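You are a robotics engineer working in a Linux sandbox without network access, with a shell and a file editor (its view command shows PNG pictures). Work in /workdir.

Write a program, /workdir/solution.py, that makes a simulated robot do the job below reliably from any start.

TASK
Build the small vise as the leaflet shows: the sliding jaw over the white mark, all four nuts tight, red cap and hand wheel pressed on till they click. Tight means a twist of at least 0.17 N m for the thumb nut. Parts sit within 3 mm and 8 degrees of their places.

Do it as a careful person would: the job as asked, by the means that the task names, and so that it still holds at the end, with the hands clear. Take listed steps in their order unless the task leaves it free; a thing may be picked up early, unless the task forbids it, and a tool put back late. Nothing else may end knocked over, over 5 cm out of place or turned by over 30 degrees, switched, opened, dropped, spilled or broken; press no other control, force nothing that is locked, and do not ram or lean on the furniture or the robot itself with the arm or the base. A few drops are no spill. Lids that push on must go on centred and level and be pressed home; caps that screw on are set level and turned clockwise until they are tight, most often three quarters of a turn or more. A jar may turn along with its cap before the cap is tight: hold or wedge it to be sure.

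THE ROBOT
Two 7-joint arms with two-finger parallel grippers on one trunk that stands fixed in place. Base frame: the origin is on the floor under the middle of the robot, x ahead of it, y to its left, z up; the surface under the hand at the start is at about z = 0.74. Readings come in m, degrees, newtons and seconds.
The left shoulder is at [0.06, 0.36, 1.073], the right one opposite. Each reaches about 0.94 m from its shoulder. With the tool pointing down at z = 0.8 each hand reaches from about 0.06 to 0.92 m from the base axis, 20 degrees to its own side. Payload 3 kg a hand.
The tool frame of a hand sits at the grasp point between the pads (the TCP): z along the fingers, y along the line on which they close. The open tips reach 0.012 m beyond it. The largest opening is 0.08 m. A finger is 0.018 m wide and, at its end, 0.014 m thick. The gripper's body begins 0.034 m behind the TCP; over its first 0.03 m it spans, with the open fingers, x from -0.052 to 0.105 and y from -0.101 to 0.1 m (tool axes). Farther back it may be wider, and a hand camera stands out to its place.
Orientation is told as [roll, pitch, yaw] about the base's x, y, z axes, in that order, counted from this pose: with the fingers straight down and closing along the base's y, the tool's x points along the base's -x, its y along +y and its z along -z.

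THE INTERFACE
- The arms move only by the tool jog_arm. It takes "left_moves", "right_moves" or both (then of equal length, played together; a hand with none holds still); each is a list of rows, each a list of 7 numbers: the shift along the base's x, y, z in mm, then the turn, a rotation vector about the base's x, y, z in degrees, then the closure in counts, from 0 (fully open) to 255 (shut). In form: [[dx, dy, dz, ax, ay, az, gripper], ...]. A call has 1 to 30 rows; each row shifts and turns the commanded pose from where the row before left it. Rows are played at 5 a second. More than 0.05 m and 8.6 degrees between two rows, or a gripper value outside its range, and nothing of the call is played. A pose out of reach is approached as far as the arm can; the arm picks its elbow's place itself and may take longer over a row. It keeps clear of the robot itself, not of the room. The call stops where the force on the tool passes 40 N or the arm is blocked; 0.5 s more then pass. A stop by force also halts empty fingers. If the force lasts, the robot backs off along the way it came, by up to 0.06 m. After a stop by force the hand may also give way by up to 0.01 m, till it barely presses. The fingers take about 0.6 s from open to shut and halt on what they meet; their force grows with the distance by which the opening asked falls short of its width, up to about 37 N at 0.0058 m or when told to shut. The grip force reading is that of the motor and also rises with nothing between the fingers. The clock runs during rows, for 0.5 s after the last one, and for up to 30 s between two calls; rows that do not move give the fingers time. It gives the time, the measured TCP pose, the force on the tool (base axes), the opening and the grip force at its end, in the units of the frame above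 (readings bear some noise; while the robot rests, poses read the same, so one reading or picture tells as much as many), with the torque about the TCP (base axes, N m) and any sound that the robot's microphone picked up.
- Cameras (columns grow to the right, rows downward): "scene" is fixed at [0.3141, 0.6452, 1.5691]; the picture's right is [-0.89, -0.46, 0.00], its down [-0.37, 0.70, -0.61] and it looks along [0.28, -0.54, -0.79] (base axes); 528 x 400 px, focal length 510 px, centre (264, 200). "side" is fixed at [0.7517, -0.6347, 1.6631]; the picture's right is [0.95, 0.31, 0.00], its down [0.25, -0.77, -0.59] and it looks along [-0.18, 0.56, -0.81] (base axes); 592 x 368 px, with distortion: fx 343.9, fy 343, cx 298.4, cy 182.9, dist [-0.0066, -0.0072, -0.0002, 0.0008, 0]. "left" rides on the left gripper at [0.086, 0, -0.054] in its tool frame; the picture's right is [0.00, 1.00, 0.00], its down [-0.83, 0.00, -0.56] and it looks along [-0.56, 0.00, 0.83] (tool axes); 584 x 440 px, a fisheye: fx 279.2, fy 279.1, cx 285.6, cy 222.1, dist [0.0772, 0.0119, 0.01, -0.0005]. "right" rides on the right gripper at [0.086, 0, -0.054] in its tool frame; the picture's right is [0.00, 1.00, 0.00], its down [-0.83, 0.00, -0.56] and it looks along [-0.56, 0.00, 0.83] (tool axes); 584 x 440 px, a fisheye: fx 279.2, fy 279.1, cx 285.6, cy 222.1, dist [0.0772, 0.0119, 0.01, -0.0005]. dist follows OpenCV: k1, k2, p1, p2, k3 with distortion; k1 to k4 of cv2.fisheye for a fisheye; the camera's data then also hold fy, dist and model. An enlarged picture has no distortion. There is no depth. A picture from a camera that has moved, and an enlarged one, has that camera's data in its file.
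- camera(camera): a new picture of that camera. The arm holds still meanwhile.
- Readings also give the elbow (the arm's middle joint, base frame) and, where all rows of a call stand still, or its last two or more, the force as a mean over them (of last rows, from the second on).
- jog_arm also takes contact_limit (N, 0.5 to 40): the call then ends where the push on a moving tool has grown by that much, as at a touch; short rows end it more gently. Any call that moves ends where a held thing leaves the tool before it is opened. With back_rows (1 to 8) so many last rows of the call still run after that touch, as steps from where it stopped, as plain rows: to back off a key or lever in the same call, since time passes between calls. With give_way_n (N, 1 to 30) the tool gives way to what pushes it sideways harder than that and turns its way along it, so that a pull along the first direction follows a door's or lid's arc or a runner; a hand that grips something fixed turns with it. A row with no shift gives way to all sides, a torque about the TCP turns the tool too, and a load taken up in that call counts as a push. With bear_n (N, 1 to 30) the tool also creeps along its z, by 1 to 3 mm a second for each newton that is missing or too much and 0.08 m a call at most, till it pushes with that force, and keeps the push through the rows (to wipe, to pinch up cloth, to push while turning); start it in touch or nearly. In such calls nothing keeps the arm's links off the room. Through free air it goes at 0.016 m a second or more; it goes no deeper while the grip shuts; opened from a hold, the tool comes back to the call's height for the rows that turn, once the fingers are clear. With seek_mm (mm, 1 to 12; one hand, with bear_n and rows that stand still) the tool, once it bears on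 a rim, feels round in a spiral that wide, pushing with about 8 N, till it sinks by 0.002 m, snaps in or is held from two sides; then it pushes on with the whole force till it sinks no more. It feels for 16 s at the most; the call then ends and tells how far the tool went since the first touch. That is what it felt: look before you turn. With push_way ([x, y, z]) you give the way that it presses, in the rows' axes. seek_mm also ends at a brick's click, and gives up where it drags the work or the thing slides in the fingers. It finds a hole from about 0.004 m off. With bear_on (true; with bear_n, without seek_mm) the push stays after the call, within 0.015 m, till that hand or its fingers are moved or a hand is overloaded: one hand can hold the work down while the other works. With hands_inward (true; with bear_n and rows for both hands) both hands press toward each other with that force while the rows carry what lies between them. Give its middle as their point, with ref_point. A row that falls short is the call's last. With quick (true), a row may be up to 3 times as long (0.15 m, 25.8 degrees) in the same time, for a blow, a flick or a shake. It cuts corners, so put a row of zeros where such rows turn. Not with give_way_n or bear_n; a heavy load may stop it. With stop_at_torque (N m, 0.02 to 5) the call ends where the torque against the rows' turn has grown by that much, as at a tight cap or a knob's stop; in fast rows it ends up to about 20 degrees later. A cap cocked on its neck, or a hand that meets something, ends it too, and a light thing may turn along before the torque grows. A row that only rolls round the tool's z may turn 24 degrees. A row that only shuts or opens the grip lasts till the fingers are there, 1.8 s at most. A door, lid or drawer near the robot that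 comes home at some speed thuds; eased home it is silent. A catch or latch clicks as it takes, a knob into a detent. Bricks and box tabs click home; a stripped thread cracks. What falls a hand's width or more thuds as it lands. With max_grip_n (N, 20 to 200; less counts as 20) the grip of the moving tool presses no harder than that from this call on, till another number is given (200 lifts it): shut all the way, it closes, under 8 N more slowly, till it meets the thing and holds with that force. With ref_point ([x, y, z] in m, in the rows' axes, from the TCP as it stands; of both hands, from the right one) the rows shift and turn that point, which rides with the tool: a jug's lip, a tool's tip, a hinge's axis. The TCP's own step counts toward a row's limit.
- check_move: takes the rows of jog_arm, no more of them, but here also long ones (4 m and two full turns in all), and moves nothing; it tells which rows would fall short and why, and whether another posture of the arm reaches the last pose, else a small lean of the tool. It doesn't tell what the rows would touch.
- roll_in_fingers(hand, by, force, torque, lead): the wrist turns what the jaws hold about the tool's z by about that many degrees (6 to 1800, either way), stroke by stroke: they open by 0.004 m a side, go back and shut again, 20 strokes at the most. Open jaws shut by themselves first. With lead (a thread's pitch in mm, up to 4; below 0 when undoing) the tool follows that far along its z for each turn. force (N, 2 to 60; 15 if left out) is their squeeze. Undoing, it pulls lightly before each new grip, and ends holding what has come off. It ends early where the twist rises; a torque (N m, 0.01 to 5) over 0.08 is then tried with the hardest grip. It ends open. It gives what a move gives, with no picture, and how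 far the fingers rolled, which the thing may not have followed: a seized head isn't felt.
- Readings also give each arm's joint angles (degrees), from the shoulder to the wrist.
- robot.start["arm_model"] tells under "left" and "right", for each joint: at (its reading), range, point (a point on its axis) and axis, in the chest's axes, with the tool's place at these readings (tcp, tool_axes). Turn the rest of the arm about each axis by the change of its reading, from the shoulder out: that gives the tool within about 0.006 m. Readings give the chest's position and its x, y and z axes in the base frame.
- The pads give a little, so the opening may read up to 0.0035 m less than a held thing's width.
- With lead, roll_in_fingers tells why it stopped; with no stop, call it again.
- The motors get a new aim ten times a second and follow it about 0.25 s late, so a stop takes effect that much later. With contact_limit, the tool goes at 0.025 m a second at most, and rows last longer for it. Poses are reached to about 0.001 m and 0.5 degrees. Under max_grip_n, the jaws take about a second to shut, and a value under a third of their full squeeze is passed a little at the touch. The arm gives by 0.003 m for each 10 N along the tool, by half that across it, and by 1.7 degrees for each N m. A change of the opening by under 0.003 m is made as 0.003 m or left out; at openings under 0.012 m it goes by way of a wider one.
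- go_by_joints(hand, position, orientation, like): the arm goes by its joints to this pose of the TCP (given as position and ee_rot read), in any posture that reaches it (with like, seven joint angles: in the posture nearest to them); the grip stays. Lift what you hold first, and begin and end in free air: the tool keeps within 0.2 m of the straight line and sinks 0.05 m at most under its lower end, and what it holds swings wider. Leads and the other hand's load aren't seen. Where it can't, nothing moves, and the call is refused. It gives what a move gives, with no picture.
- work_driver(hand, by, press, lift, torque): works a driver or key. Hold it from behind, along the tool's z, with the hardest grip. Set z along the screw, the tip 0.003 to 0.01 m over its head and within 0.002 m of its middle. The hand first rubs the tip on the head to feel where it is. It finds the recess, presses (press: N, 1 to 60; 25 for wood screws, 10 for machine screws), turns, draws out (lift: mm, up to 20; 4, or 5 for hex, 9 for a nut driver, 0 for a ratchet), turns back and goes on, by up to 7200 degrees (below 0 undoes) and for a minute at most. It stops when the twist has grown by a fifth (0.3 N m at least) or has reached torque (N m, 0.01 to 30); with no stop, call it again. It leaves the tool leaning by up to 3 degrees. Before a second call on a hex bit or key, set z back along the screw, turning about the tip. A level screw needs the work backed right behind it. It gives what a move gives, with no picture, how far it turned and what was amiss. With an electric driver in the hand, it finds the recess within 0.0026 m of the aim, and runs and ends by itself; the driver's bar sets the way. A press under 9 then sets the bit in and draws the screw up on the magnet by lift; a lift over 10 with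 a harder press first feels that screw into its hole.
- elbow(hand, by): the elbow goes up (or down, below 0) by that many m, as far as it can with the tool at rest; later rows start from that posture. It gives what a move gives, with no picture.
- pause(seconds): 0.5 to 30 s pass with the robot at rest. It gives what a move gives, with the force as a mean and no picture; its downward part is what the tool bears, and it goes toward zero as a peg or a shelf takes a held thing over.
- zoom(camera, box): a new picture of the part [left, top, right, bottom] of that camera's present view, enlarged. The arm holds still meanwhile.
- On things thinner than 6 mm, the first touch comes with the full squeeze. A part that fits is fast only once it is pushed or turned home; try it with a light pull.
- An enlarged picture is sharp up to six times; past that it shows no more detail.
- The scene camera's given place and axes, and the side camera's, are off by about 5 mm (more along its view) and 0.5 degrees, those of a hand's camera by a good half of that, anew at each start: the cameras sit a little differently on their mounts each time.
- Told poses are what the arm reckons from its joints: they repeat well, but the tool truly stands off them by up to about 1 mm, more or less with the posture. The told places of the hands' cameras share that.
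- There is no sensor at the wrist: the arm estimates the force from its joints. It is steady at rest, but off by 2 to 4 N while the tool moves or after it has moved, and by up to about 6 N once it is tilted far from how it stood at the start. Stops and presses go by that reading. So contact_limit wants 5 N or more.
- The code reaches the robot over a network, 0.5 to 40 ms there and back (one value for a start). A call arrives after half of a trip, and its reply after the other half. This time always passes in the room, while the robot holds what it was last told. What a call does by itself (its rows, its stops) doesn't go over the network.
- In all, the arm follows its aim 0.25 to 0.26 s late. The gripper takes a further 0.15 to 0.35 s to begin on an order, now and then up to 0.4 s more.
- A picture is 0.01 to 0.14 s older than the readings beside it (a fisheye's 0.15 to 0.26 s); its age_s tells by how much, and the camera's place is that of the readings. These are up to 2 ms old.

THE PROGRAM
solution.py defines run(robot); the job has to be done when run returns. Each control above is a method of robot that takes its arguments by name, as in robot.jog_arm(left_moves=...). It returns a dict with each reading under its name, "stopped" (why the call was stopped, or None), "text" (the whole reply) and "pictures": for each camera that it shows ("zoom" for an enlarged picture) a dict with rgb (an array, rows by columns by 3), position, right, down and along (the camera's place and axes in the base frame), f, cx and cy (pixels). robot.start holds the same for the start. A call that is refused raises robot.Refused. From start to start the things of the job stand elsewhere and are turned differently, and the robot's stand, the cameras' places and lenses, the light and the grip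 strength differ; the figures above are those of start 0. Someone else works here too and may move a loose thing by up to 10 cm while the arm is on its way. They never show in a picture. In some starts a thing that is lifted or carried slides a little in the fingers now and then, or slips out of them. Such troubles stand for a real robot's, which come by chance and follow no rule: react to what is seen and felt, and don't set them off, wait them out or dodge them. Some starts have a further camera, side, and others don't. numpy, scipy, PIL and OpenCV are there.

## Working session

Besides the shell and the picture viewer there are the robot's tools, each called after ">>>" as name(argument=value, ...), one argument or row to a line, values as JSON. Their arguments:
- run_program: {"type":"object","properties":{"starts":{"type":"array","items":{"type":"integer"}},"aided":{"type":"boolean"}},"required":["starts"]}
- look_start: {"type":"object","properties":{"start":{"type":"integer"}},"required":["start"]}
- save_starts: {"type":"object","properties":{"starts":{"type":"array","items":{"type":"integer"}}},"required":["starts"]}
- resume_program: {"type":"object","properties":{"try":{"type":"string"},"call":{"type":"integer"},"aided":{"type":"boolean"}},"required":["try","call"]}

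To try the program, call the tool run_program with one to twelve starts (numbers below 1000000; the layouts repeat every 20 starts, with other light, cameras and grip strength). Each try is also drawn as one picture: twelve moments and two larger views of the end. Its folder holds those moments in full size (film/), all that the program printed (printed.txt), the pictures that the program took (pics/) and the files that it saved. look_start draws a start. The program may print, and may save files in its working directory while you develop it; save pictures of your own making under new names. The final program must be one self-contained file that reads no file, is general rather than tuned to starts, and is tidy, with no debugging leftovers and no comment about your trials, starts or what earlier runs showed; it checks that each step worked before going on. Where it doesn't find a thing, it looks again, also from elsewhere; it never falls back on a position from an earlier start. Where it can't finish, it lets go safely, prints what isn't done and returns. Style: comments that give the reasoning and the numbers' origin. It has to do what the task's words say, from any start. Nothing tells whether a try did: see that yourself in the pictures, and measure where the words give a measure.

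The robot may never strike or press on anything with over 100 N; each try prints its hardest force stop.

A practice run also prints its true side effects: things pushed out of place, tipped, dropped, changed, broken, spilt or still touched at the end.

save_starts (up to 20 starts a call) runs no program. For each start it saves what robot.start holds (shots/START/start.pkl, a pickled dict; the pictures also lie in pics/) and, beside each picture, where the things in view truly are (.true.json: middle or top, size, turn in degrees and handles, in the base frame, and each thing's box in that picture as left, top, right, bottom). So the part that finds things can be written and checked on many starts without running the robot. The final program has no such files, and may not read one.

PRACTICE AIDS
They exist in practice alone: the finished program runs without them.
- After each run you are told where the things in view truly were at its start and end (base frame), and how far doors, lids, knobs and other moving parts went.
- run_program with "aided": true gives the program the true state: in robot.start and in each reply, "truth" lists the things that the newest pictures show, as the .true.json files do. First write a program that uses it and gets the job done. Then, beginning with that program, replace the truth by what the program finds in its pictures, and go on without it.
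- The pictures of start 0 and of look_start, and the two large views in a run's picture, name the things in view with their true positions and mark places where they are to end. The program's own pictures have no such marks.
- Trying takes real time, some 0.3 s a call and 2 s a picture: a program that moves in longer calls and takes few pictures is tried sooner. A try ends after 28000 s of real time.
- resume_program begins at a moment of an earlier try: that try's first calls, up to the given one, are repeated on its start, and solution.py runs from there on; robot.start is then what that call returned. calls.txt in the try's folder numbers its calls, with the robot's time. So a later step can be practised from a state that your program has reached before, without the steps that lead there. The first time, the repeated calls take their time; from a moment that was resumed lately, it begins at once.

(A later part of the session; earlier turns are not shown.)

>>> run_program(
  starts=[0,5,7,8,11,12,13,15,16,17,18,19],
)

```text
start 0: the program ran to its end; ended at 1533 s after 603 calls; force stops 0; side effects: none; picture: runs/025_start0/film.png
truly, at the start (base frame, m): blue vise bed middle [0.665, -0.023, 0.779], turned 142.0 degrees; vise spindle middle [0.683, 0.205, 0.77], turned 176.0 degrees; bronze saddle middle [0.743, 0.272, 0.779], turned 113.0 degrees; fixed jaw middle [0.485, 0.32, 0.771], turned 12.0 degrees; sliding jaw middle [0.473, 0.223, 0.771], turned 179.0 degrees; spindle keep middle [0.493, 0.108, 0.763], turned -178.0 degrees; copper jaw face middle [0.56, 0.183, 0.768], turned 100.0 degrees; copper jaw face middle [0.588, 0.114, 0.768], turned -61.0 degrees; thumb nut middle [0.563, -0.269, 0.763], turned 17.0 degrees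; thumb nut middle [0.64, -0.439, 0.752], turned 9.0 degrees; thumb nut middle [0.489, -0.283, 0.763], turned 95.0 degrees; thumb nut middle [0.552, -0.317, 0.763], turned 67.0 degrees; retaining cap middle [0.554, -0.383, 0.763], turned 175.0 degrees; hand wheel middle [0.632, -0.379, 0.774], turned -71.0 degrees; fittings board middle [0.548, -0.346, 0.748], turned -84.0 degrees; jaw board middle [0.583, 0.211, 0.754], turned -93.0 degrees
truly, at the end (base frame, m): blue vise bed middle [0.63, -0.043, 0.779], turned 145.0 degrees; vise spindle middle [0.609, -0.029, 0.775], turned 55.0 degrees; bronze saddle middle [0.61, -0.03, 0.789], turned 145.0 degrees; fixed jaw middle [0.695, -0.088, 0.797], turned 146.0 degrees; sliding jaw middle [0.612, -0.032, 0.797], turned 145.0 degrees; spindle keep middle [0.561, 0.004, 0.789], turned 145.0 degrees; copper jaw face middle [0.679, -0.077, 0.8], turned 145.0 degrees; copper jaw face middle [0.632, -0.045, 0.8], turned -35.0 degrees; thumb nut middle [0.684, -0.112, 0.819], turned 8.0 degrees; thumb nut middle [0.547, -0.018, 0.803], turned 147.0 degrees; thumb nut middle [0.714, -0.07, 0.819], turned 82.0 degrees; thumb nut middle [0.576, 0.025, 0.803], turned 81.0 degrees; retaining cap middle [0.61, -0.03, 0.819], turned -151.0 degrees; hand wheel middle [0.522, 0.031, 0.775], turned 55.0 degrees; blue work t-shirt middle [0.623, -0.602, 0.792], its own corners (two of the hem, then the upper outer ends) [[0.542, -0.586, 0.742], [0.565, -0.584, 0.741], [0.546, -0.64, 0.763], [0.539, -0.615, 0.741]], the middle of its top edge [0.65, -0.61, 0.841], 11% lying open; yellow polishing cloth middle [0.63, 0.437, 0.759], its own corners [[0.765, 0.42, 0.741], [0.641, 0.396, 0.741], [0.52, 0.511, 0.741], [0.603, 0.381, 0.742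]], 21% lying open
The vise is built.

start 5: the program ran to its end; ended at 2035 s after 948 calls; force stops 0; side effects: none; picture: runs/025_start5/film.png
truly, at the start (base frame, m): blue vise bed middle [0.456, 0.065, 0.779], turned 25.0 degrees; vise spindle middle [0.507, 0.324, 0.77], turned -176.0 degrees; bronze saddle middle [0.438, 0.263, 0.789], turned 140.0 degrees; fixed jaw middle [0.366, 0.4, 0.771], turned 75.0 degrees; sliding jaw middle [0.338, 0.303, 0.771], turned -85.0 degrees; spindle keep middle [0.354, 0.201, 0.763], turned -120.0 degrees; copper jaw face middle [0.437, 0.339, 0.768], turned 93.0 degrees; copper jaw face middle [0.583, 0.373, 0.752], turned -15.0 degrees; thumb nut middle [0.453, -0.106, 0.747], turned 166.0 degrees; thumb nut middle [0.293, -0.304, 0.747], turned 139.0 degrees; thumb nut middle [0.449, -0.259, 0.763], turned 104.0 degrees; thumb nut middle [0.349, -0.243, 0.763], turned 21.0 degrees; retaining cap middle [0.506, -0.327, 0.747], turned -122.0 degrees; hand wheel middle [0.537, -0.27, 0.774], turned -74.0 degrees; jaw board middle [0.407, 0.316, 0.754], turned -85.0 degrees; vise leaflet middle [0.786, -0.087, 0.873], turned -80.0 degrees
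truly, at the end (base frame, m): blue vise bed middle [0.455, 0.065, 0.779], turned 25.0 degrees; vise spindle middle [0.479, 0.075, 0.775], turned -65.0 degrees; bronze saddle middle [0.476, 0.074, 0.789], turned -155.0 degrees; fixed jaw middle [0.385, 0.032, 0.797], turned 25.0 degrees; sliding jaw middle [0.474, 0.073, 0.797], turned 25.0 degrees; spindle keep middle [0.531, 0.1, 0.789], turned -155.0 degrees; copper jaw face middle [0.402, 0.04, 0.8], turned 25.0 degrees; copper jaw face middle [0.453, 0.063, 0.8], turned -155.0 degrees; thumb nut middle [0.542, 0.076, 0.803], turned -19.0 degrees; thumb nut middle [0.52, 0.123, 0.803], turned -92.0 degrees; thumb nut middle [0.39, 0.006, 0.819], turned 134.0 degrees; thumb nut middle [0.368, 0.053, 0.819], turned 21.0 degrees; retaining cap middle [0.476, 0.074, 0.819], turned 39.0 degrees; hand wheel middle [0.575, 0.12, 0.775], turned 122.0 degrees; blue work t-shirt middle [0.473, -0.503, 0.793], its own corners (two of the hem, then the upper outer ends) [[0.392, -0.486, 0.742], [0.415, -0.484, 0.741], [0.396, -0.54, 0.763], [0.389, -0.515, 0.741]], the middle of its top edge [0.501, -0.512, 0.841], 10% lying open; yellow polishing cloth middle [0.479, 0.537, 0.759], its own corners [[0.615, 0.52, 0.741], [0.491, 0.496, 0.741], [0.37, 0.611, 0.741], [0.453, 0.481, 0.742]], 21% lying open
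nut: it has slipped from the fingers
nut: it has slipped from the fingers
nut: it is no longer where it was seen
nut: it has slipped from the fingers
nut: it is no longer where it was seen
The vise is built.

start 7: the program ran to its end; ended at 1749 s after 760 calls; force stops 0; side effects: none; picture: runs/025_start7/film.png
truly, at the start (base frame, m): blue vise bed middle [0.623, -0.134, 0.779], turned 74.0 degrees; vise spindle middle [0.681, 0.122, 0.77], turned -177.0 degrees; bronze saddle middle [0.631, 0.085, 0.789], turned 131.0 degrees; fixed jaw middle [0.439, 0.206, 0.768], turned -140.0 degrees; sliding jaw middle [0.512, 0.104, 0.771], turned -86.0 degrees; spindle keep middle [0.552, 0.024, 0.763], turned -86.0 degrees; copper jaw face middle [0.584, 0.22, 0.768], turned -144.0 degrees; copper jaw face middle [0.605, 0.127, 0.768], turned 94.0 degrees; thumb nut middle [0.701, -0.374, 0.763], turned -167.0 degrees; thumb nut middle [0.417, -0.454, 0.747], turned 37.0 degrees; thumb nut middle [0.546, -0.349, 0.763], turned 14.0 degrees; thumb nut middle [0.692, -0.531, 0.75], turned -164.0 degrees; retaining cap middle [0.516, -0.41, 0.763], turned 171.0 degrees; hand wheel middle [0.66, -0.471, 0.774], turned -76.0 degrees; jaw board middle [0.581, 0.116, 0.754], turned -86.0 degrees; yellow polishing cloth middle [0.63, 0.337, 0.759], its own corners [[0.765, 0.32, 0.741], [0.641, 0.296, 0.741], [0.52, 0.411, 0.741], [0.603, 0.281, 0.742]], 21% lying open
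truly, at the end (base frame, m): blue vise bed middle [0.565, -0.185, 0.779], turned 76.0 degrees; vise spindle middle [0.571, -0.161, 0.775], turned 166.0 degrees; bronze saddle middle [0.571, -0.16, 0.789], turned 76.0 degrees; fixed jaw middle [0.547, -0.262, 0.797], turned 76.0 degrees; sliding jaw middle [0.571, -0.163, 0.797], turned 76.0 degrees; spindle keep middle [0.585, -0.104, 0.789], turned -103.0 degrees; copper jaw face middle [0.565, -0.186, 0.8], turned -104.0 degrees; copper jaw face middle [0.552, -0.243, 0.8], turned 76.0 degrees; thumb nut middle [0.57, -0.273, 0.819], turned -168.0 degrees; thumb nut middle [0.56, -0.098, 0.803], turned 15.0 degrees; thumb nut middle [0.52, -0.26, 0.819], turned -19.0 degrees; thumb nut middle [0.61, -0.111, 0.803], turned -46.0 degrees; retaining cap middle [0.571, -0.16, 0.819], turned -151.0 degrees; hand wheel middle [0.597, -0.058, 0.775], turned -14.0 degrees; fittings board middle [0.58, -0.43, 0.748], turned -90.0 degrees; blue work t-shirt middle [0.624, -0.699, 0.785], its own corners (two of the hem, then the upper outer ends) [[0.541, -0.685, 0.742], [0.565, -0.684, 0.741], [0.545, -0.742, 0.763], [0.538, -0.715, 0.742]], the middle of its top edge [0.652, -0.697, 0.831], 11% lying open
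The vise is built.

start 8: the program ran to its end; ended at 1940 s after 897 calls; force stops 0; side effects: none; picture: runs/025_start8/film.png
truly, at the start (base frame, m): blue vise bed middle [0.537, -0.119, 0.779], turned 6.0 degrees; vise spindle middle [0.577, 0.106, 0.77], turned 177.0 degrees; bronze saddle middle [0.519, 0.03, 0.789], turned -22.0 degrees; fixed jaw middle [0.334, 0.22, 0.764], turned -26.0 degrees; sliding jaw middle [0.409, 0.088, 0.771], turned 98.0 degrees; spindle keep middle [0.635, 0.065, 0.747], turned -26.0 degrees; copper jaw face middle [0.482, 0.209, 0.768], turned 0.0 degrees; copper jaw face middle [0.33, 0.023, 0.746], turned 130.0 degrees; thumb nut middle [0.442, -0.48, 0.763], turned 145.0 degrees; thumb nut middle [0.357, -0.492, 0.747], turned 116.0 degrees; thumb nut middle [0.369, -0.39, 0.75], turned -158.0 degrees; thumb nut middle [0.479, -0.559, 0.747], turned -22.0 degrees; retaining cap middle [0.542, -0.405, 0.763], turned -141.0 degrees; hand wheel middle [0.577, -0.487, 0.774], turned -81.0 degrees; jaw board middle [0.477, 0.111, 0.754], turned -93.0 degrees; fittings board middle [0.502, -0.437, 0.748], turned -97.0 degrees
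truly, at the end (base frame, m): blue vise bed middle [0.507, -0.121, 0.779], turned 3.0 degrees; vise spindle middle [0.532, -0.119, 0.775], turned -87.0 degrees; bronze saddle middle [0.528, -0.119, 0.789], turned 3.0 degrees; fixed jaw middle [0.429, -0.124, 0.797], turned 3.0 degrees; sliding jaw middle [0.525, -0.119, 0.797], turned 4.0 degrees; spindle keep middle [0.59, -0.117, 0.789], turned 3.0 degrees; copper jaw face middle [0.448, -0.123, 0.8], turned 3.0 degrees; copper jaw face middle [0.502, -0.12, 0.8], turned -176.0 degrees; thumb nut middle [0.424, -0.151, 0.819], turned 176.0 degrees; thumb nut middle [0.422, -0.099, 0.819], turned 171.0 degrees; thumb nut middle [0.588, -0.09, 0.803], turned -167.0 degrees; thumb nut middle [0.591, -0.142, 0.803], turned -53.0 degrees; retaining cap middle [0.528, -0.119, 0.819], turned -114.0 degrees; hand wheel middle [0.638, -0.113, 0.775], turned -87.0 degrees; blue work t-shirt middle [0.523, -0.703, 0.793], its own corners (two of the hem, then the upper outer ends) [[0.442, -0.686, 0.742], [0.465, -0.684, 0.741], [0.446, -0.74, 0.763], [0.439, -0.715, 0.741]], the middle of its top edge [0.551, -0.712, 0.841], 10% lying open; fittings board middle [0.502, -0.437, 0.748], turned -97.0 degrees
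fixed jaw: the arm was stopped on its way
nut: it is no longer where it was seen
The vise is built.

start 11: the program ran to its end; ended at 1387 s after 513 calls; force stops 0; side effects: none; picture: runs/025_start11/film.png
truly, at the start (base frame, m): blue vise bed middle [0.505, 0.042, 0.779], turned -25.0 degrees; vise spindle middle [0.534, 0.309, 0.77], turned -180.0 degrees; bronze saddle middle [0.633, 0.287, 0.773], turned -26.0 degrees; fixed jaw middle [0.349, 0.415, 0.771], turned 6.0 degrees; sliding jaw middle [0.364, 0.301, 0.771], turned -90.0 degrees; spindle keep middle [0.363, 0.201, 0.763], turned 162.0 degrees; copper jaw face middle [0.387, 0.348, 0.768], turned -96.0 degrees; copper jaw face middle [0.414, 0.409, 0.768], turned 62.0 degrees; thumb nut middle [0.508, -0.197, 0.763], turned 32.0 degrees; thumb nut middle [0.441, -0.237, 0.763], turned 168.0 degrees; thumb nut middle [0.375, -0.29, 0.763], turned 109.0 degrees; thumb nut middle [0.484, -0.291, 0.763], turned 11.0 degrees; retaining cap middle [0.313, -0.216, 0.747], turned 14.0 degrees; hand wheel middle [0.579, -0.303, 0.774], turned -90.0 degrees; fittings board middle [0.511, -0.244, 0.748], turned -104.0 degrees; jaw board middle [0.434, 0.308, 0.754], turned -90.0 degrees
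truly, at the end (base frame, m): blue vise bed middle [0.505, 0.042, 0.779], turned -25.0 degrees; vise spindle middle [0.527, 0.031, 0.775], turned -115.0 degrees; bronze saddle middle [0.525, 0.032, 0.789], turned -25.0 degrees; fixed jaw middle [0.433, 0.076, 0.797], turned -25.0 degrees; sliding jaw middle [0.522, 0.034, 0.797], turned -25.0 degrees; spindle keep middle [0.58, 0.007, 0.789], turned 155.0 degrees; copper jaw face middle [0.501, 0.044, 0.8], turned 154.0 degrees; copper jaw face middle [0.451, 0.068, 0.8], turned -25.0 degrees; thumb nut middle [0.44, 0.101, 0.819], turned 34.0 degrees; thumb nut middle [0.591, 0.03, 0.803], turned 169.0 degrees; thumb nut middle [0.418, 0.055, 0.819], turned 129.0 degrees; thumb nut middle [0.568, -0.017, 0.803], turned 8.0 degrees; retaining cap middle [0.525, 0.032, 0.819], turned 49.0 degrees; hand wheel middle [0.623, -0.014, 0.775], turned 67.0 degrees; blue work t-shirt middle [0.523, -0.503, 0.792], its own corners (two of the hem, then the upper outer ends) [[0.442, -0.486, 0.742], [0.465, -0.484, 0.741], [0.446, -0.54, 0.763], [0.439, -0.515, 0.741]], the middle of its top edge [0.551, -0.511, 0.841], 11% lying open; yellow polishing cloth middle [0.529, 0.537, 0.759], its own corners [[0.665, 0.52, 0.741], [0.541, 0.496, 0.741], [0.42, 0.611, 0.741], [0.503, 0.481, 0.742]], 21% lying open
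The vise is built.

start 12: the program ran to its end; ended at 1594 s after 619 calls; force stops 0; side effects: none; picture: runs/025_start12/film.png
truly, at the start (base frame, m): blue vise bed middle [0.51, -0.081, 0.779], turned -143.0 degrees; vise spindle middle [0.618, 0.213, 0.77], turned 178.0 degrees; bronze saddle middle [0.571, 0.148, 0.789], turned 29.0 degrees; fixed jaw middle [0.411, 0.313, 0.771], turned -38.0 degrees; sliding jaw middle [0.677, 0.234, 0.755], turned 167.0 degrees; spindle keep middle [0.446, 0.132, 0.763], turned -91.0 degrees; copper jaw face middle [0.52, 0.294, 0.768], turned 179.0 degrees; copper jaw face middle [0.419, 0.233, 0.768], turned -125.0 degrees; thumb nut middle [0.55, -0.274, 0.763], turned -116.0 degrees; thumb nut middle [0.502, -0.377, 0.763], turned -58.0 degrees; thumb nut middle [0.67, -0.296, 0.75], turned 66.0 degrees; thumb nut middle [0.4, -0.364, 0.75], turned 108.0 degrees; retaining cap middle [0.419, -0.427, 0.747], turned -115.0 degrees; hand wheel middle [0.615, -0.37, 0.774], turned -72.0 degrees; fittings board middle [0.535, -0.329, 0.748], turned -90.0 degrees; vise leaflet middle [0.902, -0.013, 0.873], turned -96.0 degrees
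truly, at the end (base frame, m): blue vise bed middle [0.51, -0.081, 0.779], turned -142.0 degrees; vise spindle middle [0.49, -0.097, 0.775], turned 127.0 degrees; bronze saddle middle [0.491, -0.096, 0.789], turned 38.0 degrees; fixed jaw middle [0.572, -0.033, 0.797], turned -142.0 degrees; sliding jaw middle [0.493, -0.094, 0.797], turned -142.0 degrees; spindle keep middle [0.444, -0.132, 0.789], turned -142.0 degrees; copper jaw face middle [0.512, -0.08, 0.8], turned 37.0 degrees; copper jaw face middle [0.557, -0.045, 0.8], turned -143.0 degrees; thumb nut middle [0.56, -0.01, 0.819], turned -103.0 degrees; thumb nut middle [0.592, -0.051, 0.819], turned -37.0 degrees; thumb nut middle [0.428, -0.111, 0.803], turned -80.0 degrees; thumb nut middle [0.46, -0.153, 0.803], turned 152.0 degrees; retaining cap middle [0.491, -0.096, 0.819], turned -149.0 degrees; hand wheel middle [0.405, -0.161, 0.775], turned -51.0 degrees; blue work t-shirt middle [0.573, -0.603, 0.793], its own corners (two of the hem, then the upper outer ends) [[0.492, -0.586, 0.742], [0.515, -0.584, 0.741], [0.496, -0.64, 0.763], [0.489, -0.615, 0.741]], the middle of its top edge [0.601, -0.612, 0.841], 10% lying open; yellow polishing cloth middle [0.58, 0.437, 0.759], its own corners [[0.715, 0.42, 0.741], [0.591, 0.396, 0.741], [0.47, 0.511, 0.741], [0.553, 0.381, 0.742]], 21% lying open
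nut: the fingers met something
The vise is built.

start 13: the program ran to its end; ended at 1535 s after 582 calls; force stops 0; side effects: none; picture: runs/025_start13/film.png
truly, at the start (base frame, m): blue vise bed middle [0.645, -0.02, 0.779], turned -162.0 degrees; vise spindle middle [0.658, 0.256, 0.77], turned -175.0 degrees; bronze saddle middle [0.614, 0.227, 0.789], turned -66.0 degrees; fixed jaw middle [0.466, 0.313, 0.771], turned 51.0 degrees; sliding jaw middle [0.49, 0.232, 0.771], turned -84.0 degrees; spindle keep middle [0.539, 0.152, 0.763], turned 112.0 degrees; copper jaw face middle [0.686, 0.352, 0.752], turned 3.0 degrees; copper jaw face middle [0.572, 0.357, 0.768], turned 75.0 degrees; thumb nut middle [0.532, -0.304, 0.763], turned 44.0 degrees; thumb nut middle [0.493, -0.194, 0.75], turned -46.0 degrees; thumb nut middle [0.438, -0.337, 0.75], turned 70.0 degrees; thumb nut middle [0.681, -0.281, 0.763], turned 47.0 degrees; retaining cap middle [0.539, -0.214, 0.763], turned 132.0 degrees; hand wheel middle [0.653, -0.341, 0.774], turned -77.0 degrees; fittings board middle [0.576, -0.295, 0.748], turned -94.0 degrees; jaw board middle [0.559, 0.246, 0.754], turned -84.0 degrees
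truly, at the end (base frame, m): blue vise bed middle [0.645, -0.02, 0.779], turned -163.0 degrees; vise spindle middle [0.62, -0.028, 0.775], turned 107.0 degrees; bronze saddle middle [0.62, -0.028, 0.789], turned -162.0 degrees; fixed jaw middle [0.72, 0.004, 0.797], turned -162.0 degrees; sliding jaw middle [0.622, -0.027, 0.797], turned -162.0 degrees; spindle keep middle [0.566, -0.044, 0.789], turned 17.0 degrees; copper jaw face middle [0.645, -0.02, 0.8], turned 17.0 degrees; copper jaw face middle [0.701, -0.002, 0.8], turned -162.0 degrees; thumb nut middle [0.717, 0.03, 0.819], turned 57.0 degrees; thumb nut middle [0.573, -0.07, 0.803], turned -109.0 degrees; thumb nut middle [0.558, -0.02, 0.803], turned 173.0 degrees; thumb nut middle [0.733, -0.02, 0.819], turned 49.0 degrees; retaining cap middle [0.62, -0.028, 0.819], turned 150.0 degrees; hand wheel middle [0.519, -0.06, 0.775], turned -71.0 degrees; blue work t-shirt middle [0.623, -0.553, 0.792], its own corners (two of the hem, then the upper outer ends) [[0.542, -0.535, 0.742], [0.565, -0.534, 0.741], [0.546, -0.59, 0.763], [0.539, -0.565, 0.741]], the middle of its top edge [0.651, -0.562, 0.841], 10% lying open; yellow polishing cloth middle [0.63, 0.487, 0.759], its own corners [[0.765, 0.47, 0.741], [0.641, 0.446, 0.741], [0.52, 0.561, 0.741], [0.603, 0.431, 0.742]], 21% lying open
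The vise is built.

start 15: the program ran to its end; ended at 585 s after 529 calls; force stops 0; side effects: none; picture: runs/025_start15/film.png
truly, at the start (base frame, m): blue vise bed middle [0.643, 0.001, 0.779], turned 7.0 degrees; vise spindle middle [0.681, 0.298, 0.77], turned 177.0 degrees; bronze saddle middle [0.585, 0.205, 0.789], turned 139.0 degrees; fixed jaw middle [0.552, 0.378, 0.771], turned 167.0 degrees; sliding jaw middle [0.511, 0.295, 0.771], turned -91.0 degrees; spindle keep middle [0.482, 0.204, 0.763], turned 85.0 degrees; copper jaw face middle [0.621, 0.271, 0.768], turned 71.0 degrees; copper jaw face middle [0.731, 0.256, 0.752], turned 125.0 degrees; thumb nut middle [0.629, -0.356, 0.747], turned -79.0 degrees; thumb nut middle [0.695, -0.327, 0.747], turned 77.0 degrees; thumb nut middle [0.677, -0.148, 0.763], turned -48.0 degrees; thumb nut middle [0.611, -0.134, 0.752], turned -175.0 degrees; retaining cap middle [0.455, -0.246, 0.763], turned 165.0 degrees; hand wheel middle [0.659, -0.271, 0.774], turned -73.0 degrees; jaw board middle [0.581, 0.3, 0.754], turned -91.0 degrees; fittings board middle [0.576, -0.236, 0.748], turned -86.0 degrees
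truly, at the end (base frame, m): blue vise bed middle [0.643, 0.001, 0.779], turned 7.0 degrees; vise spindle middle [0.669, 0.004, 0.775], turned -83.0 degrees; bronze saddle middle [0.585, 0.205, 0.789], turned 139.0 degrees; fixed jaw middle [0.565, -0.009, 0.797], turned 6.0 degrees; sliding jaw middle [0.511, 0.295, 0.771], turned -91.0 degrees; spindle keep middle [0.523, 0.235, 0.763], turned 86.0 degrees; copper jaw face middle [0.621, 0.271, 0.768], turned 71.0 degrees; copper jaw face middle [0.731, 0.256, 0.752], turned 125.0 degrees; thumb nut middle [0.629, -0.356, 0.747], turned -79.0 degrees; thumb nut middle [0.695, -0.327, 0.747], turned 77.0 degrees; thumb nut middle [0.677, -0.148, 0.763], turned -48.0 degrees; thumb nut middle [0.611, -0.134, 0.752], turned -175.0 degrees; retaining cap middle [0.455, -0.246, 0.763], turned 165.0 degrees; hand wheel middle [0.659, -0.271, 0.774], turned -73.0 degrees; blue work t-shirt middle [0.623, -0.503, 0.793], its own corners (two of the hem, then the upper outer ends) [[0.541, -0.486, 0.742], [0.565, -0.484, 0.741], [0.546, -0.54, 0.763], [0.538, -0.515, 0.741]], the middle of its top edge [0.651, -0.512, 0.841], 10% lying open; yellow polishing cloth middle [0.63, 0.537, 0.759], its own corners [[0.765, 0.52, 0.741], [0.641, 0.496, 0.741], [0.52, 0.611, 0.741], [0.603, 0.481, 0.742]], 21% lying open
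keep: the fingers met something
keep: no hand can bring it to its seat
keep: no hand can bring it to its seat
keep: no hand can bring it to its seat
keep: no hand can bring it to its seat
keep: no hand can bring it to its seat
keep: no hand can bring it to its seat
keep: no hand can bring it to its seat
Not done: keep, nut, nut, nut, nut, saddle, sliding jaw, cap, face, face, wheel

start 16: the program ran to its end; ended at 1592 s after 633 calls; force stops 0; side effects: none; picture: runs/025_start16/film.png
truly, at the start (base frame, m): blue vise bed middle [0.645, -0.138, 0.779], turned 126.0 degrees; vise spindle middle [0.727, 0.167, 0.77], turned -179.0 degrees; bronze saddle middle [0.787, 0.097, 0.773], turned 65.0 degrees; fixed jaw middle [0.519, 0.256, 0.771], turned 37.0 degrees; sliding jaw middle [0.557, 0.157, 0.771], turned -89.0 degrees; spindle keep middle [0.559, 0.079, 0.763], turned -89.0 degrees; copper jaw face middle [0.652, 0.265, 0.768], turned -26.0 degrees; copper jaw face middle [0.66, 0.149, 0.768], turned -128.0 degrees; thumb nut middle [0.517, -0.442, 0.752], turned -96.0 degrees; thumb nut middle [0.672, -0.35, 0.763], turned 81.0 degrees; thumb nut middle [0.597, -0.281, 0.747], turned -113.0 degrees; thumb nut middle [0.774, -0.477, 0.752], turned 3.0 degrees; retaining cap middle [0.677, -0.423, 0.763], turned 79.0 degrees; hand wheel middle [0.736, -0.419, 0.774], turned -76.0 degrees; jaw board middle [0.627, 0.165, 0.754], turned -89.0 degrees; fittings board middle [0.656, -0.379, 0.748], turned -89.0 degrees
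truly, at the end (base frame, m): blue vise bed middle [0.645, -0.138, 0.779], turned 126.0 degrees; vise spindle middle [0.63, -0.118, 0.775], turned 36.0 degrees; bronze saddle middle [0.63, -0.119, 0.789], turned 126.0 degrees; fixed jaw middle [0.691, -0.202, 0.797], turned 127.0 degrees; sliding jaw middle [0.632, -0.121, 0.797], turned 126.0 degrees; spindle keep middle [0.596, -0.071, 0.789], turned -54.0 degrees; copper jaw face middle [0.646, -0.14, 0.8], turned -54.0 degrees; copper jaw face middle [0.679, -0.187, 0.8], turned 127.0 degrees; thumb nut middle [0.575, -0.087, 0.803], turned -167.0 degrees; thumb nut middle [0.715, -0.191, 0.819], turned 131.0 degrees; thumb nut middle [0.673, -0.222, 0.819], turned -180.0 degrees; thumb nut middle [0.617, -0.056, 0.803], turned -169.0 degrees; retaining cap middle [0.63, -0.119, 0.819], turned 104.0 degrees; hand wheel middle [0.567, -0.032, 0.775], turned 36.0 degrees; blue work t-shirt middle [0.673, -0.653, 0.793], its own corners (two of the hem, then the upper outer ends) [[0.592, -0.635, 0.742], [0.615, -0.634, 0.741], [0.596, -0.69, 0.763], [0.589, -0.665, 0.741]], the middle of its top edge [0.701, -0.662, 0.841], 10% lying open; fittings board middle [0.656, -0.379, 0.748], turned -89.0 degrees
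nut: the fingers met something
The vise is built.

start 17: the program ran to its end; ended at 433 s after 456 calls; force stops 0; side effects: none; picture: runs/025_start17/film.png
truly, at the start (base frame, m): blue vise bed middle [0.493, 0.01, 0.779], turned -45.0 degrees; vise spindle middle [0.543, 0.265, 0.77], turned 179.0 degrees; bronze saddle middle [0.403, 0.155, 0.789], turned -49.0 degrees; fixed jaw middle [0.32, 0.341, 0.771], turned 44.0 degrees; sliding jaw middle [0.373, 0.259, 0.771], turned -90.0 degrees; spindle keep middle [0.32, 0.18, 0.763], turned 119.0 degrees; copper jaw face middle [0.451, 0.332, 0.768], turned -170.0 degrees; copper jaw face middle [0.455, 0.25, 0.768], turned 16.0 degrees; thumb nut middle [0.365, -0.264, 0.763], turned -152.0 degrees; thumb nut middle [0.307, -0.238, 0.75], turned -152.0 degrees; thumb nut middle [0.449, -0.252, 0.763], turned 177.0 degrees; thumb nut middle [0.554, -0.221, 0.763], turned 50.0 degrees; retaining cap middle [0.339, -0.428, 0.751], turned 21.0 degrees; hand wheel middle [0.515, -0.333, 0.774], turned -83.0 degrees; jaw board middle [0.443, 0.266, 0.754], turned -90.0 degrees; vise leaflet middle [0.752, 0.102, 0.873], turned -89.0 degrees
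truly, at the end (base frame, m): blue vise bed middle [0.493, 0.01, 0.779], turned -45.0 degrees; vise spindle middle [0.511, -0.008, 0.775], turned -135.0 degrees; bronze saddle middle [0.403, 0.155, 0.789], turned -49.0 degrees; fixed jaw middle [0.32, 0.341, 0.771], turned 44.0 degrees; sliding jaw middle [0.373, 0.259, 0.771], turned -90.0 degrees; spindle keep middle [0.32, 0.18, 0.763], turned 119.0 degrees; copper jaw face middle [0.451, 0.332, 0.768], turned -170.0 degrees; copper jaw face middle [0.455, 0.25, 0.768], turned 16.0 degrees; thumb nut middle [0.365, -0.264, 0.763], turned -152.0 degrees; thumb nut middle [0.307, -0.238, 0.75], turned -152.0 degrees; thumb nut middle [0.449, -0.252, 0.763], turned 177.0 degrees; thumb nut middle [0.554, -0.221, 0.763], turned 50.0 degrees; retaining cap middle [0.339, -0.428, 0.751], turned 21.0 degrees; hand wheel middle [0.515, -0.333, 0.774], turned -83.0 degrees; blue work t-shirt middle [0.473, -0.553, 0.793], its own corners (two of the hem, then the upper outer ends) [[0.392, -0.536, 0.742], [0.415, -0.534, 0.741], [0.396, -0.59, 0.763], [0.389, -0.565, 0.741]], the middle of its top edge [0.501, -0.562, 0.841], 10% lying open; yellow polishing cloth middle [0.48, 0.487, 0.759], its own corners [[0.615, 0.47, 0.741], [0.491, 0.446, 0.741], [0.37, 0.561, 0.741], [0.453, 0.431, 0.742]], 21% lying open
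fixed jaw: it is no longer where it was seen
fixed jaw: it is no longer where it was seen
fixed jaw: it is no longer where it was seen
fixed jaw: it is no longer where it was seen
fixed jaw: it is no longer where it was seen
fixed jaw: it is no longer where it was seen
fixed jaw: it is no longer where it was seen
fixed jaw: it is no longer where it was seen
Not done: fixed jaw, keep, nut, nut, nut, nut, saddle, sliding jaw, cap, face, face, wheel

start 18: the program ran to its end; ended at 1629 s after 593 calls; force stops 0; side effects: none; picture: runs/025_start18/film.png
truly, at the start (base frame, m): blue vise bed middle [0.565, -0.017, 0.779], turned -130.0 degrees; vise spindle middle [0.643, 0.267, 0.77], turned -178.0 degrees; bronze saddle middle [0.567, 0.206, 0.789], turned 73.0 degrees; fixed jaw middle [0.47, 0.373, 0.771], turned 140.0 degrees; sliding jaw middle [0.485, 0.26, 0.771], turned 6.0 degrees; spindle keep middle [0.476, 0.176, 0.763], turned -88.0 degrees; copper jaw face middle [0.567, 0.375, 0.768], turned -91.0 degrees; copper jaw face middle [0.574, 0.317, 0.768], turned 133.0 degrees; thumb nut middle [0.716, -0.227, 0.75], turned 40.0 degrees; thumb nut middle [0.528, -0.338, 0.763], turned 88.0 degrees; thumb nut middle [0.556, -0.182, 0.747], turned -55.0 degrees; thumb nut middle [0.443, -0.341, 0.75], turned 108.0 degrees; retaining cap middle [0.631, -0.184, 0.751], turned 13.0 degrees; hand wheel middle [0.66, -0.321, 0.774], turned -74.0 degrees; jaw board middle [0.543, 0.264, 0.754], turned -88.0 degrees; fittings board middle [0.58, -0.28, 0.748], turned -90.0 degrees
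truly, at the end (base frame, m): blue vise bed middle [0.563, -0.016, 0.779], turned -131.0 degrees; vise spindle middle [0.547, -0.035, 0.775], turned 139.0 degrees; bronze saddle middle [0.548, -0.033, 0.789], turned 49.0 degrees; fixed jaw middle [0.616, 0.044, 0.797], turned -131.0 degrees; sliding jaw middle [0.55, -0.031, 0.797], turned -131.0 degrees; spindle keep middle [0.508, -0.078, 0.789], turned -132.0 degrees; copper jaw face middle [0.566, -0.013, 0.8], turned 49.0 degrees; copper jaw face middle [0.604, 0.029, 0.8], turned -132.0 degrees; thumb nut middle [0.489, -0.061, 0.803], turned 36.0 degrees; thumb nut middle [0.599, 0.064, 0.819], turned 121.0 degrees; thumb nut middle [0.528, -0.096, 0.803], turned -121.0 degrees; thumb nut middle [0.638, 0.03, 0.819], turned 176.0 degrees; retaining cap middle [0.548, -0.033, 0.819], turned -132.0 degrees; hand wheel middle [0.478, -0.115, 0.775], turned 137.0 degrees; blue work t-shirt middle [0.623, -0.553, 0.793], its own corners (two of the hem, then the upper outer ends) [[0.542, -0.535, 0.742], [0.565, -0.534, 0.741], [0.546, -0.59, 0.763], [0.539, -0.565, 0.741]], the middle of its top edge [0.651, -0.562, 0.841], 10% lying open; yellow polishing cloth middle [0.63, 0.487, 0.759], its own corners [[0.765, 0.47, 0.741], [0.641, 0.446, 0.741], [0.52, 0.561, 0.741], [0.603, 0.431, 0.742]], 21% lying open
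The vise is built.

start 19: the program ran to its end; ended at 1481 s after 551 calls; force stops 0; side effects: none; picture: runs/025_start19/film.png
truly, at the start (base frame, m): blue vise bed middle [0.623, -0.028, 0.779], turned -49.0 degrees; vise spindle middle [0.675, 0.215, 0.77], turned 166.0 degrees; bronze saddle middle [0.608, 0.189, 0.789], turned -106.0 degrees; fixed jaw middle [0.5, 0.345, 0.771], turned 175.0 degrees; sliding jaw middle [0.508, 0.247, 0.771], turned -103.0 degrees; spindle keep middle [0.45, 0.182, 0.763], turned 43.0 degrees; copper jaw face middle [0.622, 0.338, 0.768], turned -75.0 degrees; copper jaw face middle [0.604, 0.241, 0.768], turned 77.0 degrees; thumb nut middle [0.554, -0.378, 0.747], turned 99.0 degrees; thumb nut middle [0.676, -0.191, 0.75], turned 164.0 degrees; thumb nut middle [0.581, -0.243, 0.763], turned -42.0 degrees; thumb nut middle [0.462, -0.355, 0.763], turned 10.0 degrees; retaining cap middle [0.482, -0.204, 0.763], turned 109.0 degrees; hand wheel middle [0.652, -0.327, 0.774], turned -80.0 degrees; jaw board middle [0.578, 0.238, 0.754], turned -103.0 degrees; yellow polishing cloth middle [0.63, 0.487, 0.759], its own corners [[0.765, 0.47, 0.741], [0.641, 0.446, 0.741], [0.52, 0.561, 0.741], [0.603, 0.431, 0.742]], 21% lying open
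truly, at the end (base frame, m): blue vise bed middle [0.623, -0.028, 0.779], turned -49.0 degrees; vise spindle middle [0.639, -0.047, 0.775], turned -139.0 degrees; bronze saddle middle [0.638, -0.046, 0.789], turned -49.0 degrees; fixed jaw middle [0.571, 0.032, 0.797], turned -49.0 degrees; sliding jaw middle [0.637, -0.043, 0.797], turned -49.0 degrees; spindle keep middle [0.677, -0.092, 0.789], turned -50.0 degrees; copper jaw face middle [0.621, -0.026, 0.8], turned 130.0 degrees; copper jaw face middle [0.584, 0.017, 0.8], turned -48.0 degrees; thumb nut middle [0.658, -0.108, 0.803], turned -149.0 degrees; thumb nut middle [0.697, -0.074, 0.803], turned 67.0 degrees; thumb nut middle [0.588, 0.052, 0.819], turned -13.0 degrees; thumb nut middle [0.548, 0.018, 0.819], turned 41.0 degrees; retaining cap middle [0.638, -0.046, 0.819], turned 126.0 degrees; hand wheel middle [0.709, -0.127, 0.775], turned -140.0 degrees; blue work t-shirt middle [0.623, -0.553, 0.793], its own corners (two of the hem, then the upper outer ends) [[0.542, -0.535, 0.742], [0.565, -0.534, 0.741], [0.546, -0.59, 0.763], [0.539, -0.565, 0.741]], the middle of its top edge [0.651, -0.562, 0.841], 10% lying open; yellow polishing cloth middle [0.63, 0.487, 0.759], its own corners [[0.765, 0.47, 0.741], [0.641, 0.446, 0.741], [0.52, 0.561, 0.741], [0.603, 0.431, 0.742]], 21% lying open
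The vise is built.
```

```bash
cd /workdir && for s in 8 13 7 11; do echo s$s; awk '/STEP 7/{f=1} f' runs/025_start$s/log.txt | grep "STEP\|check\|host\|since the first\|advanced" | cut -c1-110 | sed 's/call.*//' ; done | head -150
```

```text
s8
STEP 7 saddle 
  advanced n 699 pos [ 531.  -119.   812.9] off [0.36 0.18 0.07] [ 0.12 -0.02  0.41] F [-3.7 -0.3  1.9] T [-0.
   check [ 0.23 -0.24  0.04] 0.4 0.62 rival [ 0.13 -0.35  0.37] 0.62
STEP 8 sliding jaw 
   host [0.04 0.71 0.07] r[ 0.   -0.   -0.13] 0.72
   host [ 0.04  0.04 -0.01] r[-0.   -0.   -0.02] 0.65
  advanced n 727 pos [ 531.2 -118.5  806.4] off [-0.61 -0.74  0.08] [ 0.06 -0.03 -0.01] F [0.6 3.4 0.6] T [-0.
   check [-0.19 -0.32  0.08] -0.0 0.7 rival [-0.2  -0.31  0.11] 0.7
STEP 9 cap 
   host [-0.19 -0.14 -0.01] r[0. 0. 0.] 0.57
   host [-0.12 -0.08 -0.01] r[ 0. -0. -0.] 0.24
  advanced n 756 pos [ 528.9 -120.3  829.1] off [-0.56 -0.29  0.63] [-0.05 -0.08  0.14] F [ 0.   0.4 -2.5] T [
STEP 10 face 
   host [0.5  0.79 0.19] r[-0.04 -0.17 -0.09] 0.49
   host [0.36 0.19 0.28] r[ 0.07 -0.15  0.44] 0.55
  advanced n 791 pos [ 448.8 -122.2  839.3] off [ 0.18  0.38 12.62] [ 0.11  0.16 -0.22] F [1.2 3.7 2.1] T [-0.
   # 792 jog_arm the left tool went since the first touch: [0.0002, -0.0011, -0.0153] | stopped in row 5 (left
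  advanced n 794 pos [ 448.6 -122.5  824.2] off [-0.02  0.08 -2.48] [-0.28 -0.06 -0.12] F [0.9 1.6 0.4] T [-0.
   check [-0.06 -0.21 -0.09] -0.0 0.66 rival [-0.06  0.53  0.82] 0.62
STEP 11 face 
   host [-0.07 -0.04 -0.08] r[ 0.02 -0.04 -0.12] 0.66
   host [-0.    0.01  0.01] r[ 0.01 -0.15 -0.29] 0.62
  advanced n 846 pos [ 503.1 -120.6  838.6] off [ 0.11  0.37 12.79] [-0.29 -0.13 -0.04] F [-0.4  3.3  0.9] T [
   # 847 jog_arm the left tool went since the first touch: [-0.0013, 0.0013, 0.0]  
  advanced n 849 pos [ 501.7 -119.7  824.4] off [-1.29  1.27 -1.41] [ 0.28  0.5  -0.61] F [0.  3.4 0.8] T [-0.
   check [-0.14 -0.5   0.01] 0.4 0.48 rival [-1.01 -0.62  2.72] 0.72
STEP 12 wheel 
  advanced n 885 pos [ 643.5 -113.2  777. ] off [-1.78 -0.11  0.26] [-0.33  0.03 -0.06] F [ 4.7  1.6 -2.5] T [
s13
STEP 7 saddle 
  advanced n 412 pos [622.7 -27.1 813.3] off [0.53 0.33 0.34] [-0.05 -0.01 -0.13] F [-0.2 -0.7 -3. ] T [0.41 0
   check [ 0.05  0.12 -0.06] -0.0 0.69 rival [0.01 0.07 0.09] 0.68
STEP 8 sliding jaw 
   host [-0.04 -0.14  0.06] r[-0. -0.  0.] 0.58
   host [ 0.06 -0.08  0.02] r[-0.01  0.   -0.1 ] 0.62
  advanced n 439 pos [622.4 -27.2 807.1] off [ 0.98 -0.1   0.44] [ 0.15 -0.31 -0.12] F [ 0.2 -1.6  3.3] T [ 0.
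   check [-0.42  0.31 -0.04] -0.1 0.72 rival [-0.43  0.21  0.09] 0.71
STEP 9 cap 
   host [ 0.17  0.69 -0.15] r[-0.02  0.22 -0.16] 0.4
   host [ 1.12  0.37 -0.05] r[-0.    0.02 -0.02] 0.13
  advanced n 467 pos [621.  -28.3 835.3] off [-0.16  0.8   6.78] [-0.15 -0.11  0.17] F [0.8 1.6 3.2] T [-0.08 
   # 468 jog_arm the right tool went since the first touch: [-0.0004, 0.0004, -0.0064] | stopped in row 5 (rig
  advanced n 470 pos [621.4 -28.4 828.3] off [ 0.24  0.7  -0.22] [ 0.   -0.24  0.16] F [-0.4  0.4  8.5] T [ 0.
STEP 10 face 
   host [ 0.07 -0.09 -0.16] r[ 0.05 -0.12  0.22] 0.57
   host [-0.22  0.09  0.09] r[ 0.06  0.41 -0.16] 0.65
  advanced n 508 pos [701.8  -1.6 825.8] off [-1.22 -0.28 -2.84] [ 0.    0.16 -0.09] F [-2.  -2.1 -0.9] T [0.0
   check [-0.01  0.35 -0.08] 0.1 0.47 rival [-0.75  0.55  0.24] 0.66
STEP 11 face 
   host [-1.97 -0.3   0.12] r[0.01 0.04 0.38] 0.84
   host [ 0.02 -0.   -0.04] r[ 0.08 -0.03  0.08] 0.73
  advanced n 535 pos [644.4 -20.6 825.5] off [ 0.23 -0.22 -2.94] [-0.13  0.21  0.21] F [-0.5  0.  -0.6] T [ 0.
   check [-0.75 -0.03 -0.1 ] -0.2 0.67 rival [-1.23 -0.31  1.8 ] 0.71
STEP 12 wheel 
  advanced n 570 pos [512.9 -61.4 777.4] off [1.34 0.7  0.66] [0.15 0.46 0.06] F [-1.2  0.9  0.7] T [-0.21  0.
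s7
STEP 7 saddle 
  advanced n 586 pos [ 570.7 -161.1  812.5] off [0.26 0.52 0.21] [-0.21 -0.15  0.29] F [ 2.2  0.  -2.5] T [0.0
   check [ 0.9  -0.18 -0.11] 0.2 0.71 rival [ 0.89 -0.17 -0.07] 0.71
STEP 8 sliding jaw 
   host [-0.01  0.12  0.08] r[0.01 0.01 0.07] 0.78
   host [0.12 0.06 0.03] r[0.01 0.   0.12] 0.67
  advanced n 613 pos [ 570.7 -160.6  806.8] off [-0.12 -0.04  0.43] [ 0.14 -0.25  0.18] F [ 2.   0.2 -2.2] T [
   check [-0.06 -0.43 -0.05] 0.1 0.81 rival [-0.06 -0.39 -0.01] 0.81
STEP 9 cap 
   host [-0.46  0.17 -0.02] r[ 0.01 -0.01  0.  ] 0.58
   host [-0.89  0.62 -0.03] r[-0.01 -0.01  0.  ] 0.35
  advanced n 640 pos [ 568.2 -163.2  835.4] off [-0.21 -0.2   7.43] [ 0.07  0.11 -0.21] F [ 0.8  0.2 -0.1] T [
   # 641 jog_arm the right tool went since the first touch: [0.0, 0.0001, -0.0061] | stopped in row 5 (right h
  advanced n 643 pos [ 569.7 -162.3  828. ] off [1.29 0.7  0.03] [ 0.08 -0.17 -0.21] F [ 0.  -0.1  6. ] T [0.0
STEP 10 face 
   host [0.14 0.01 0.16] r[ 0.01 -0.04  0.06] 0.74
   host [0.05 0.03 0.08] r[-0.01 -0.    0.04] 0.67
  advanced n 677 pos [ 550.9 -242.7  823.9] off [ 0.13  0.23 -2.45] [-0.3  -0.35  0.22] F [0.2 0.8 0.1] T [0.0
   check [-0.19 -0.41 -0.07] 0.0 0.67 rival [-0.37  0.63  1.15] 0.57
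STEP 11 face 
   host [-0.14 -0.42  0.91] r[-0.05 -0.18 -0.13] 0.71
   host [ 0.08 -0.01  0.08] r[-0.02 -0.14  0.05] 0.69
  advanced n 705 pos [ 565.5 -184.7  839.6] off [ 0.73 -0.21 11.75] [0.1  0.12 0.37] F [-0.9 -1.5  1.2] T [0.2
   # 706 jog_arm the left tool went since the first touch: [-0.0024, -0.0018, -0.0147] | stopped in row 5 (lef
  advanced n 708 pos [ 564.3 -185.   825. ] off [-0.47 -0.51 -2.85] [ 0.01 -0.27  0.08] F [-1.4 -3.1  1.6] T [
   check [-0.45  0.18 -0.01] -0.3 0.46 rival [-0.59 -0.16 -1.09] 0.72
STEP 12 wheel 
  advanced n 744 pos [597.7 -51.5 775.8] off [-0.7  -2.6   1.19] [ 0.05  0.05 -0.03] F [1.8 2.9 1.4] T [ 0.09 
s11
STEP 7 saddle 
  advanced n 343 pos [526.3  30.8 813. ] off [ 0.07 -0.5   0.07] [-0.06 -0.05  0.15] F [ 1.5  0.4 -3. ] T [-0.
   check [ 0.82 -0.38  0.08] -0.1 0.68 rival [ 0.71 -0.37  0.34] 0.69
STEP 8 sliding jaw 
   host [ 0.2  -0.31  0.02] r[-0.01  0.   -0.26] 0.59
   host [-0.  0.  0.] r[ 0. -0.  0.] 0.0
  advanced n 370 pos [527.5  30.8 806.7] off [ 0.16 -0.36  0.42] [ 0.09  0.11 -0.12] F [ 0.4 -0.1 -0.7] T [ 0.
   check [ 0.24 -0.02  0.18] -0.1 0.73 rival [ 0.25 -0.15  0.47] 0.72
STEP 9 cap 
   host [-0.37  0.46 -0.02] r[-0.01 -0.01 -0.  ] 0.59
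   host [-0.69 -0.17 -0.02] r[ 0.   -0.01  0.  ] 0.28
  advanced n 397 pos [525.   33.1 835.4] off [0.45 0.18 7.19] [-0.04  0.15  0.11] F [ 2.4 -0.7  3. ] T [-0.22 
   # 398 jog_arm the left tool went since the first touch: [0.0001, -0.0007, -0.0067] | stopped in row 5 (left
  advanced n 400 pos [525.4  32.3 827.8] off [ 0.85 -0.62 -0.41] [-0.15 -0.4   0.01] F [ 3.2 -0.7  6.9] T [-0.
STEP 10 face 
   host [ 0.02 -0.77 -0.24] r[-0.01  0.06 -0.08] 0.59
   host [-0.02  0.38 -0.03] r[ 0.06 -0.01  0.01] 0.56
  advanced n 436 pos [451.5  68.7 824.2] off [ 0.1   0.25 -2.34] [-0.19  0.12  0.28] F [0.4 1.  1.1] T [-0.16 
   check [ 0.13  0.31 -0.15] 0.0 0.52 rival [-0.2   0.81  4.69] 0.57
STEP 11 face 
   host [-0.07 -0.01 -0.01] r[-0.02  0.06  0.02] 0.7
   host [ 0.31 -0.49 -0.36] r[ 0.01 -0.16  0.74] 0.62
  advanced n 464 pos [501.8  42.7 824.7] off [-0.42  0.04 -1.74] [-0.09 -0.43 -0.05] F [ 1.9 -0.7  0.9] T [-0.
   check [ 1.84  0.   -0.38] -0.6 0.74 rival [ 1.6  -0.01 -0.27] 0.62
STEP 12 wheel 
  advanced n 499 pos [629.5 -17.7 777.4] off [-0.91  0.46  0.3 ] [-0.1  -0.11 -0.13] F [ 4.2 -1.   1.4] T [0.2
```

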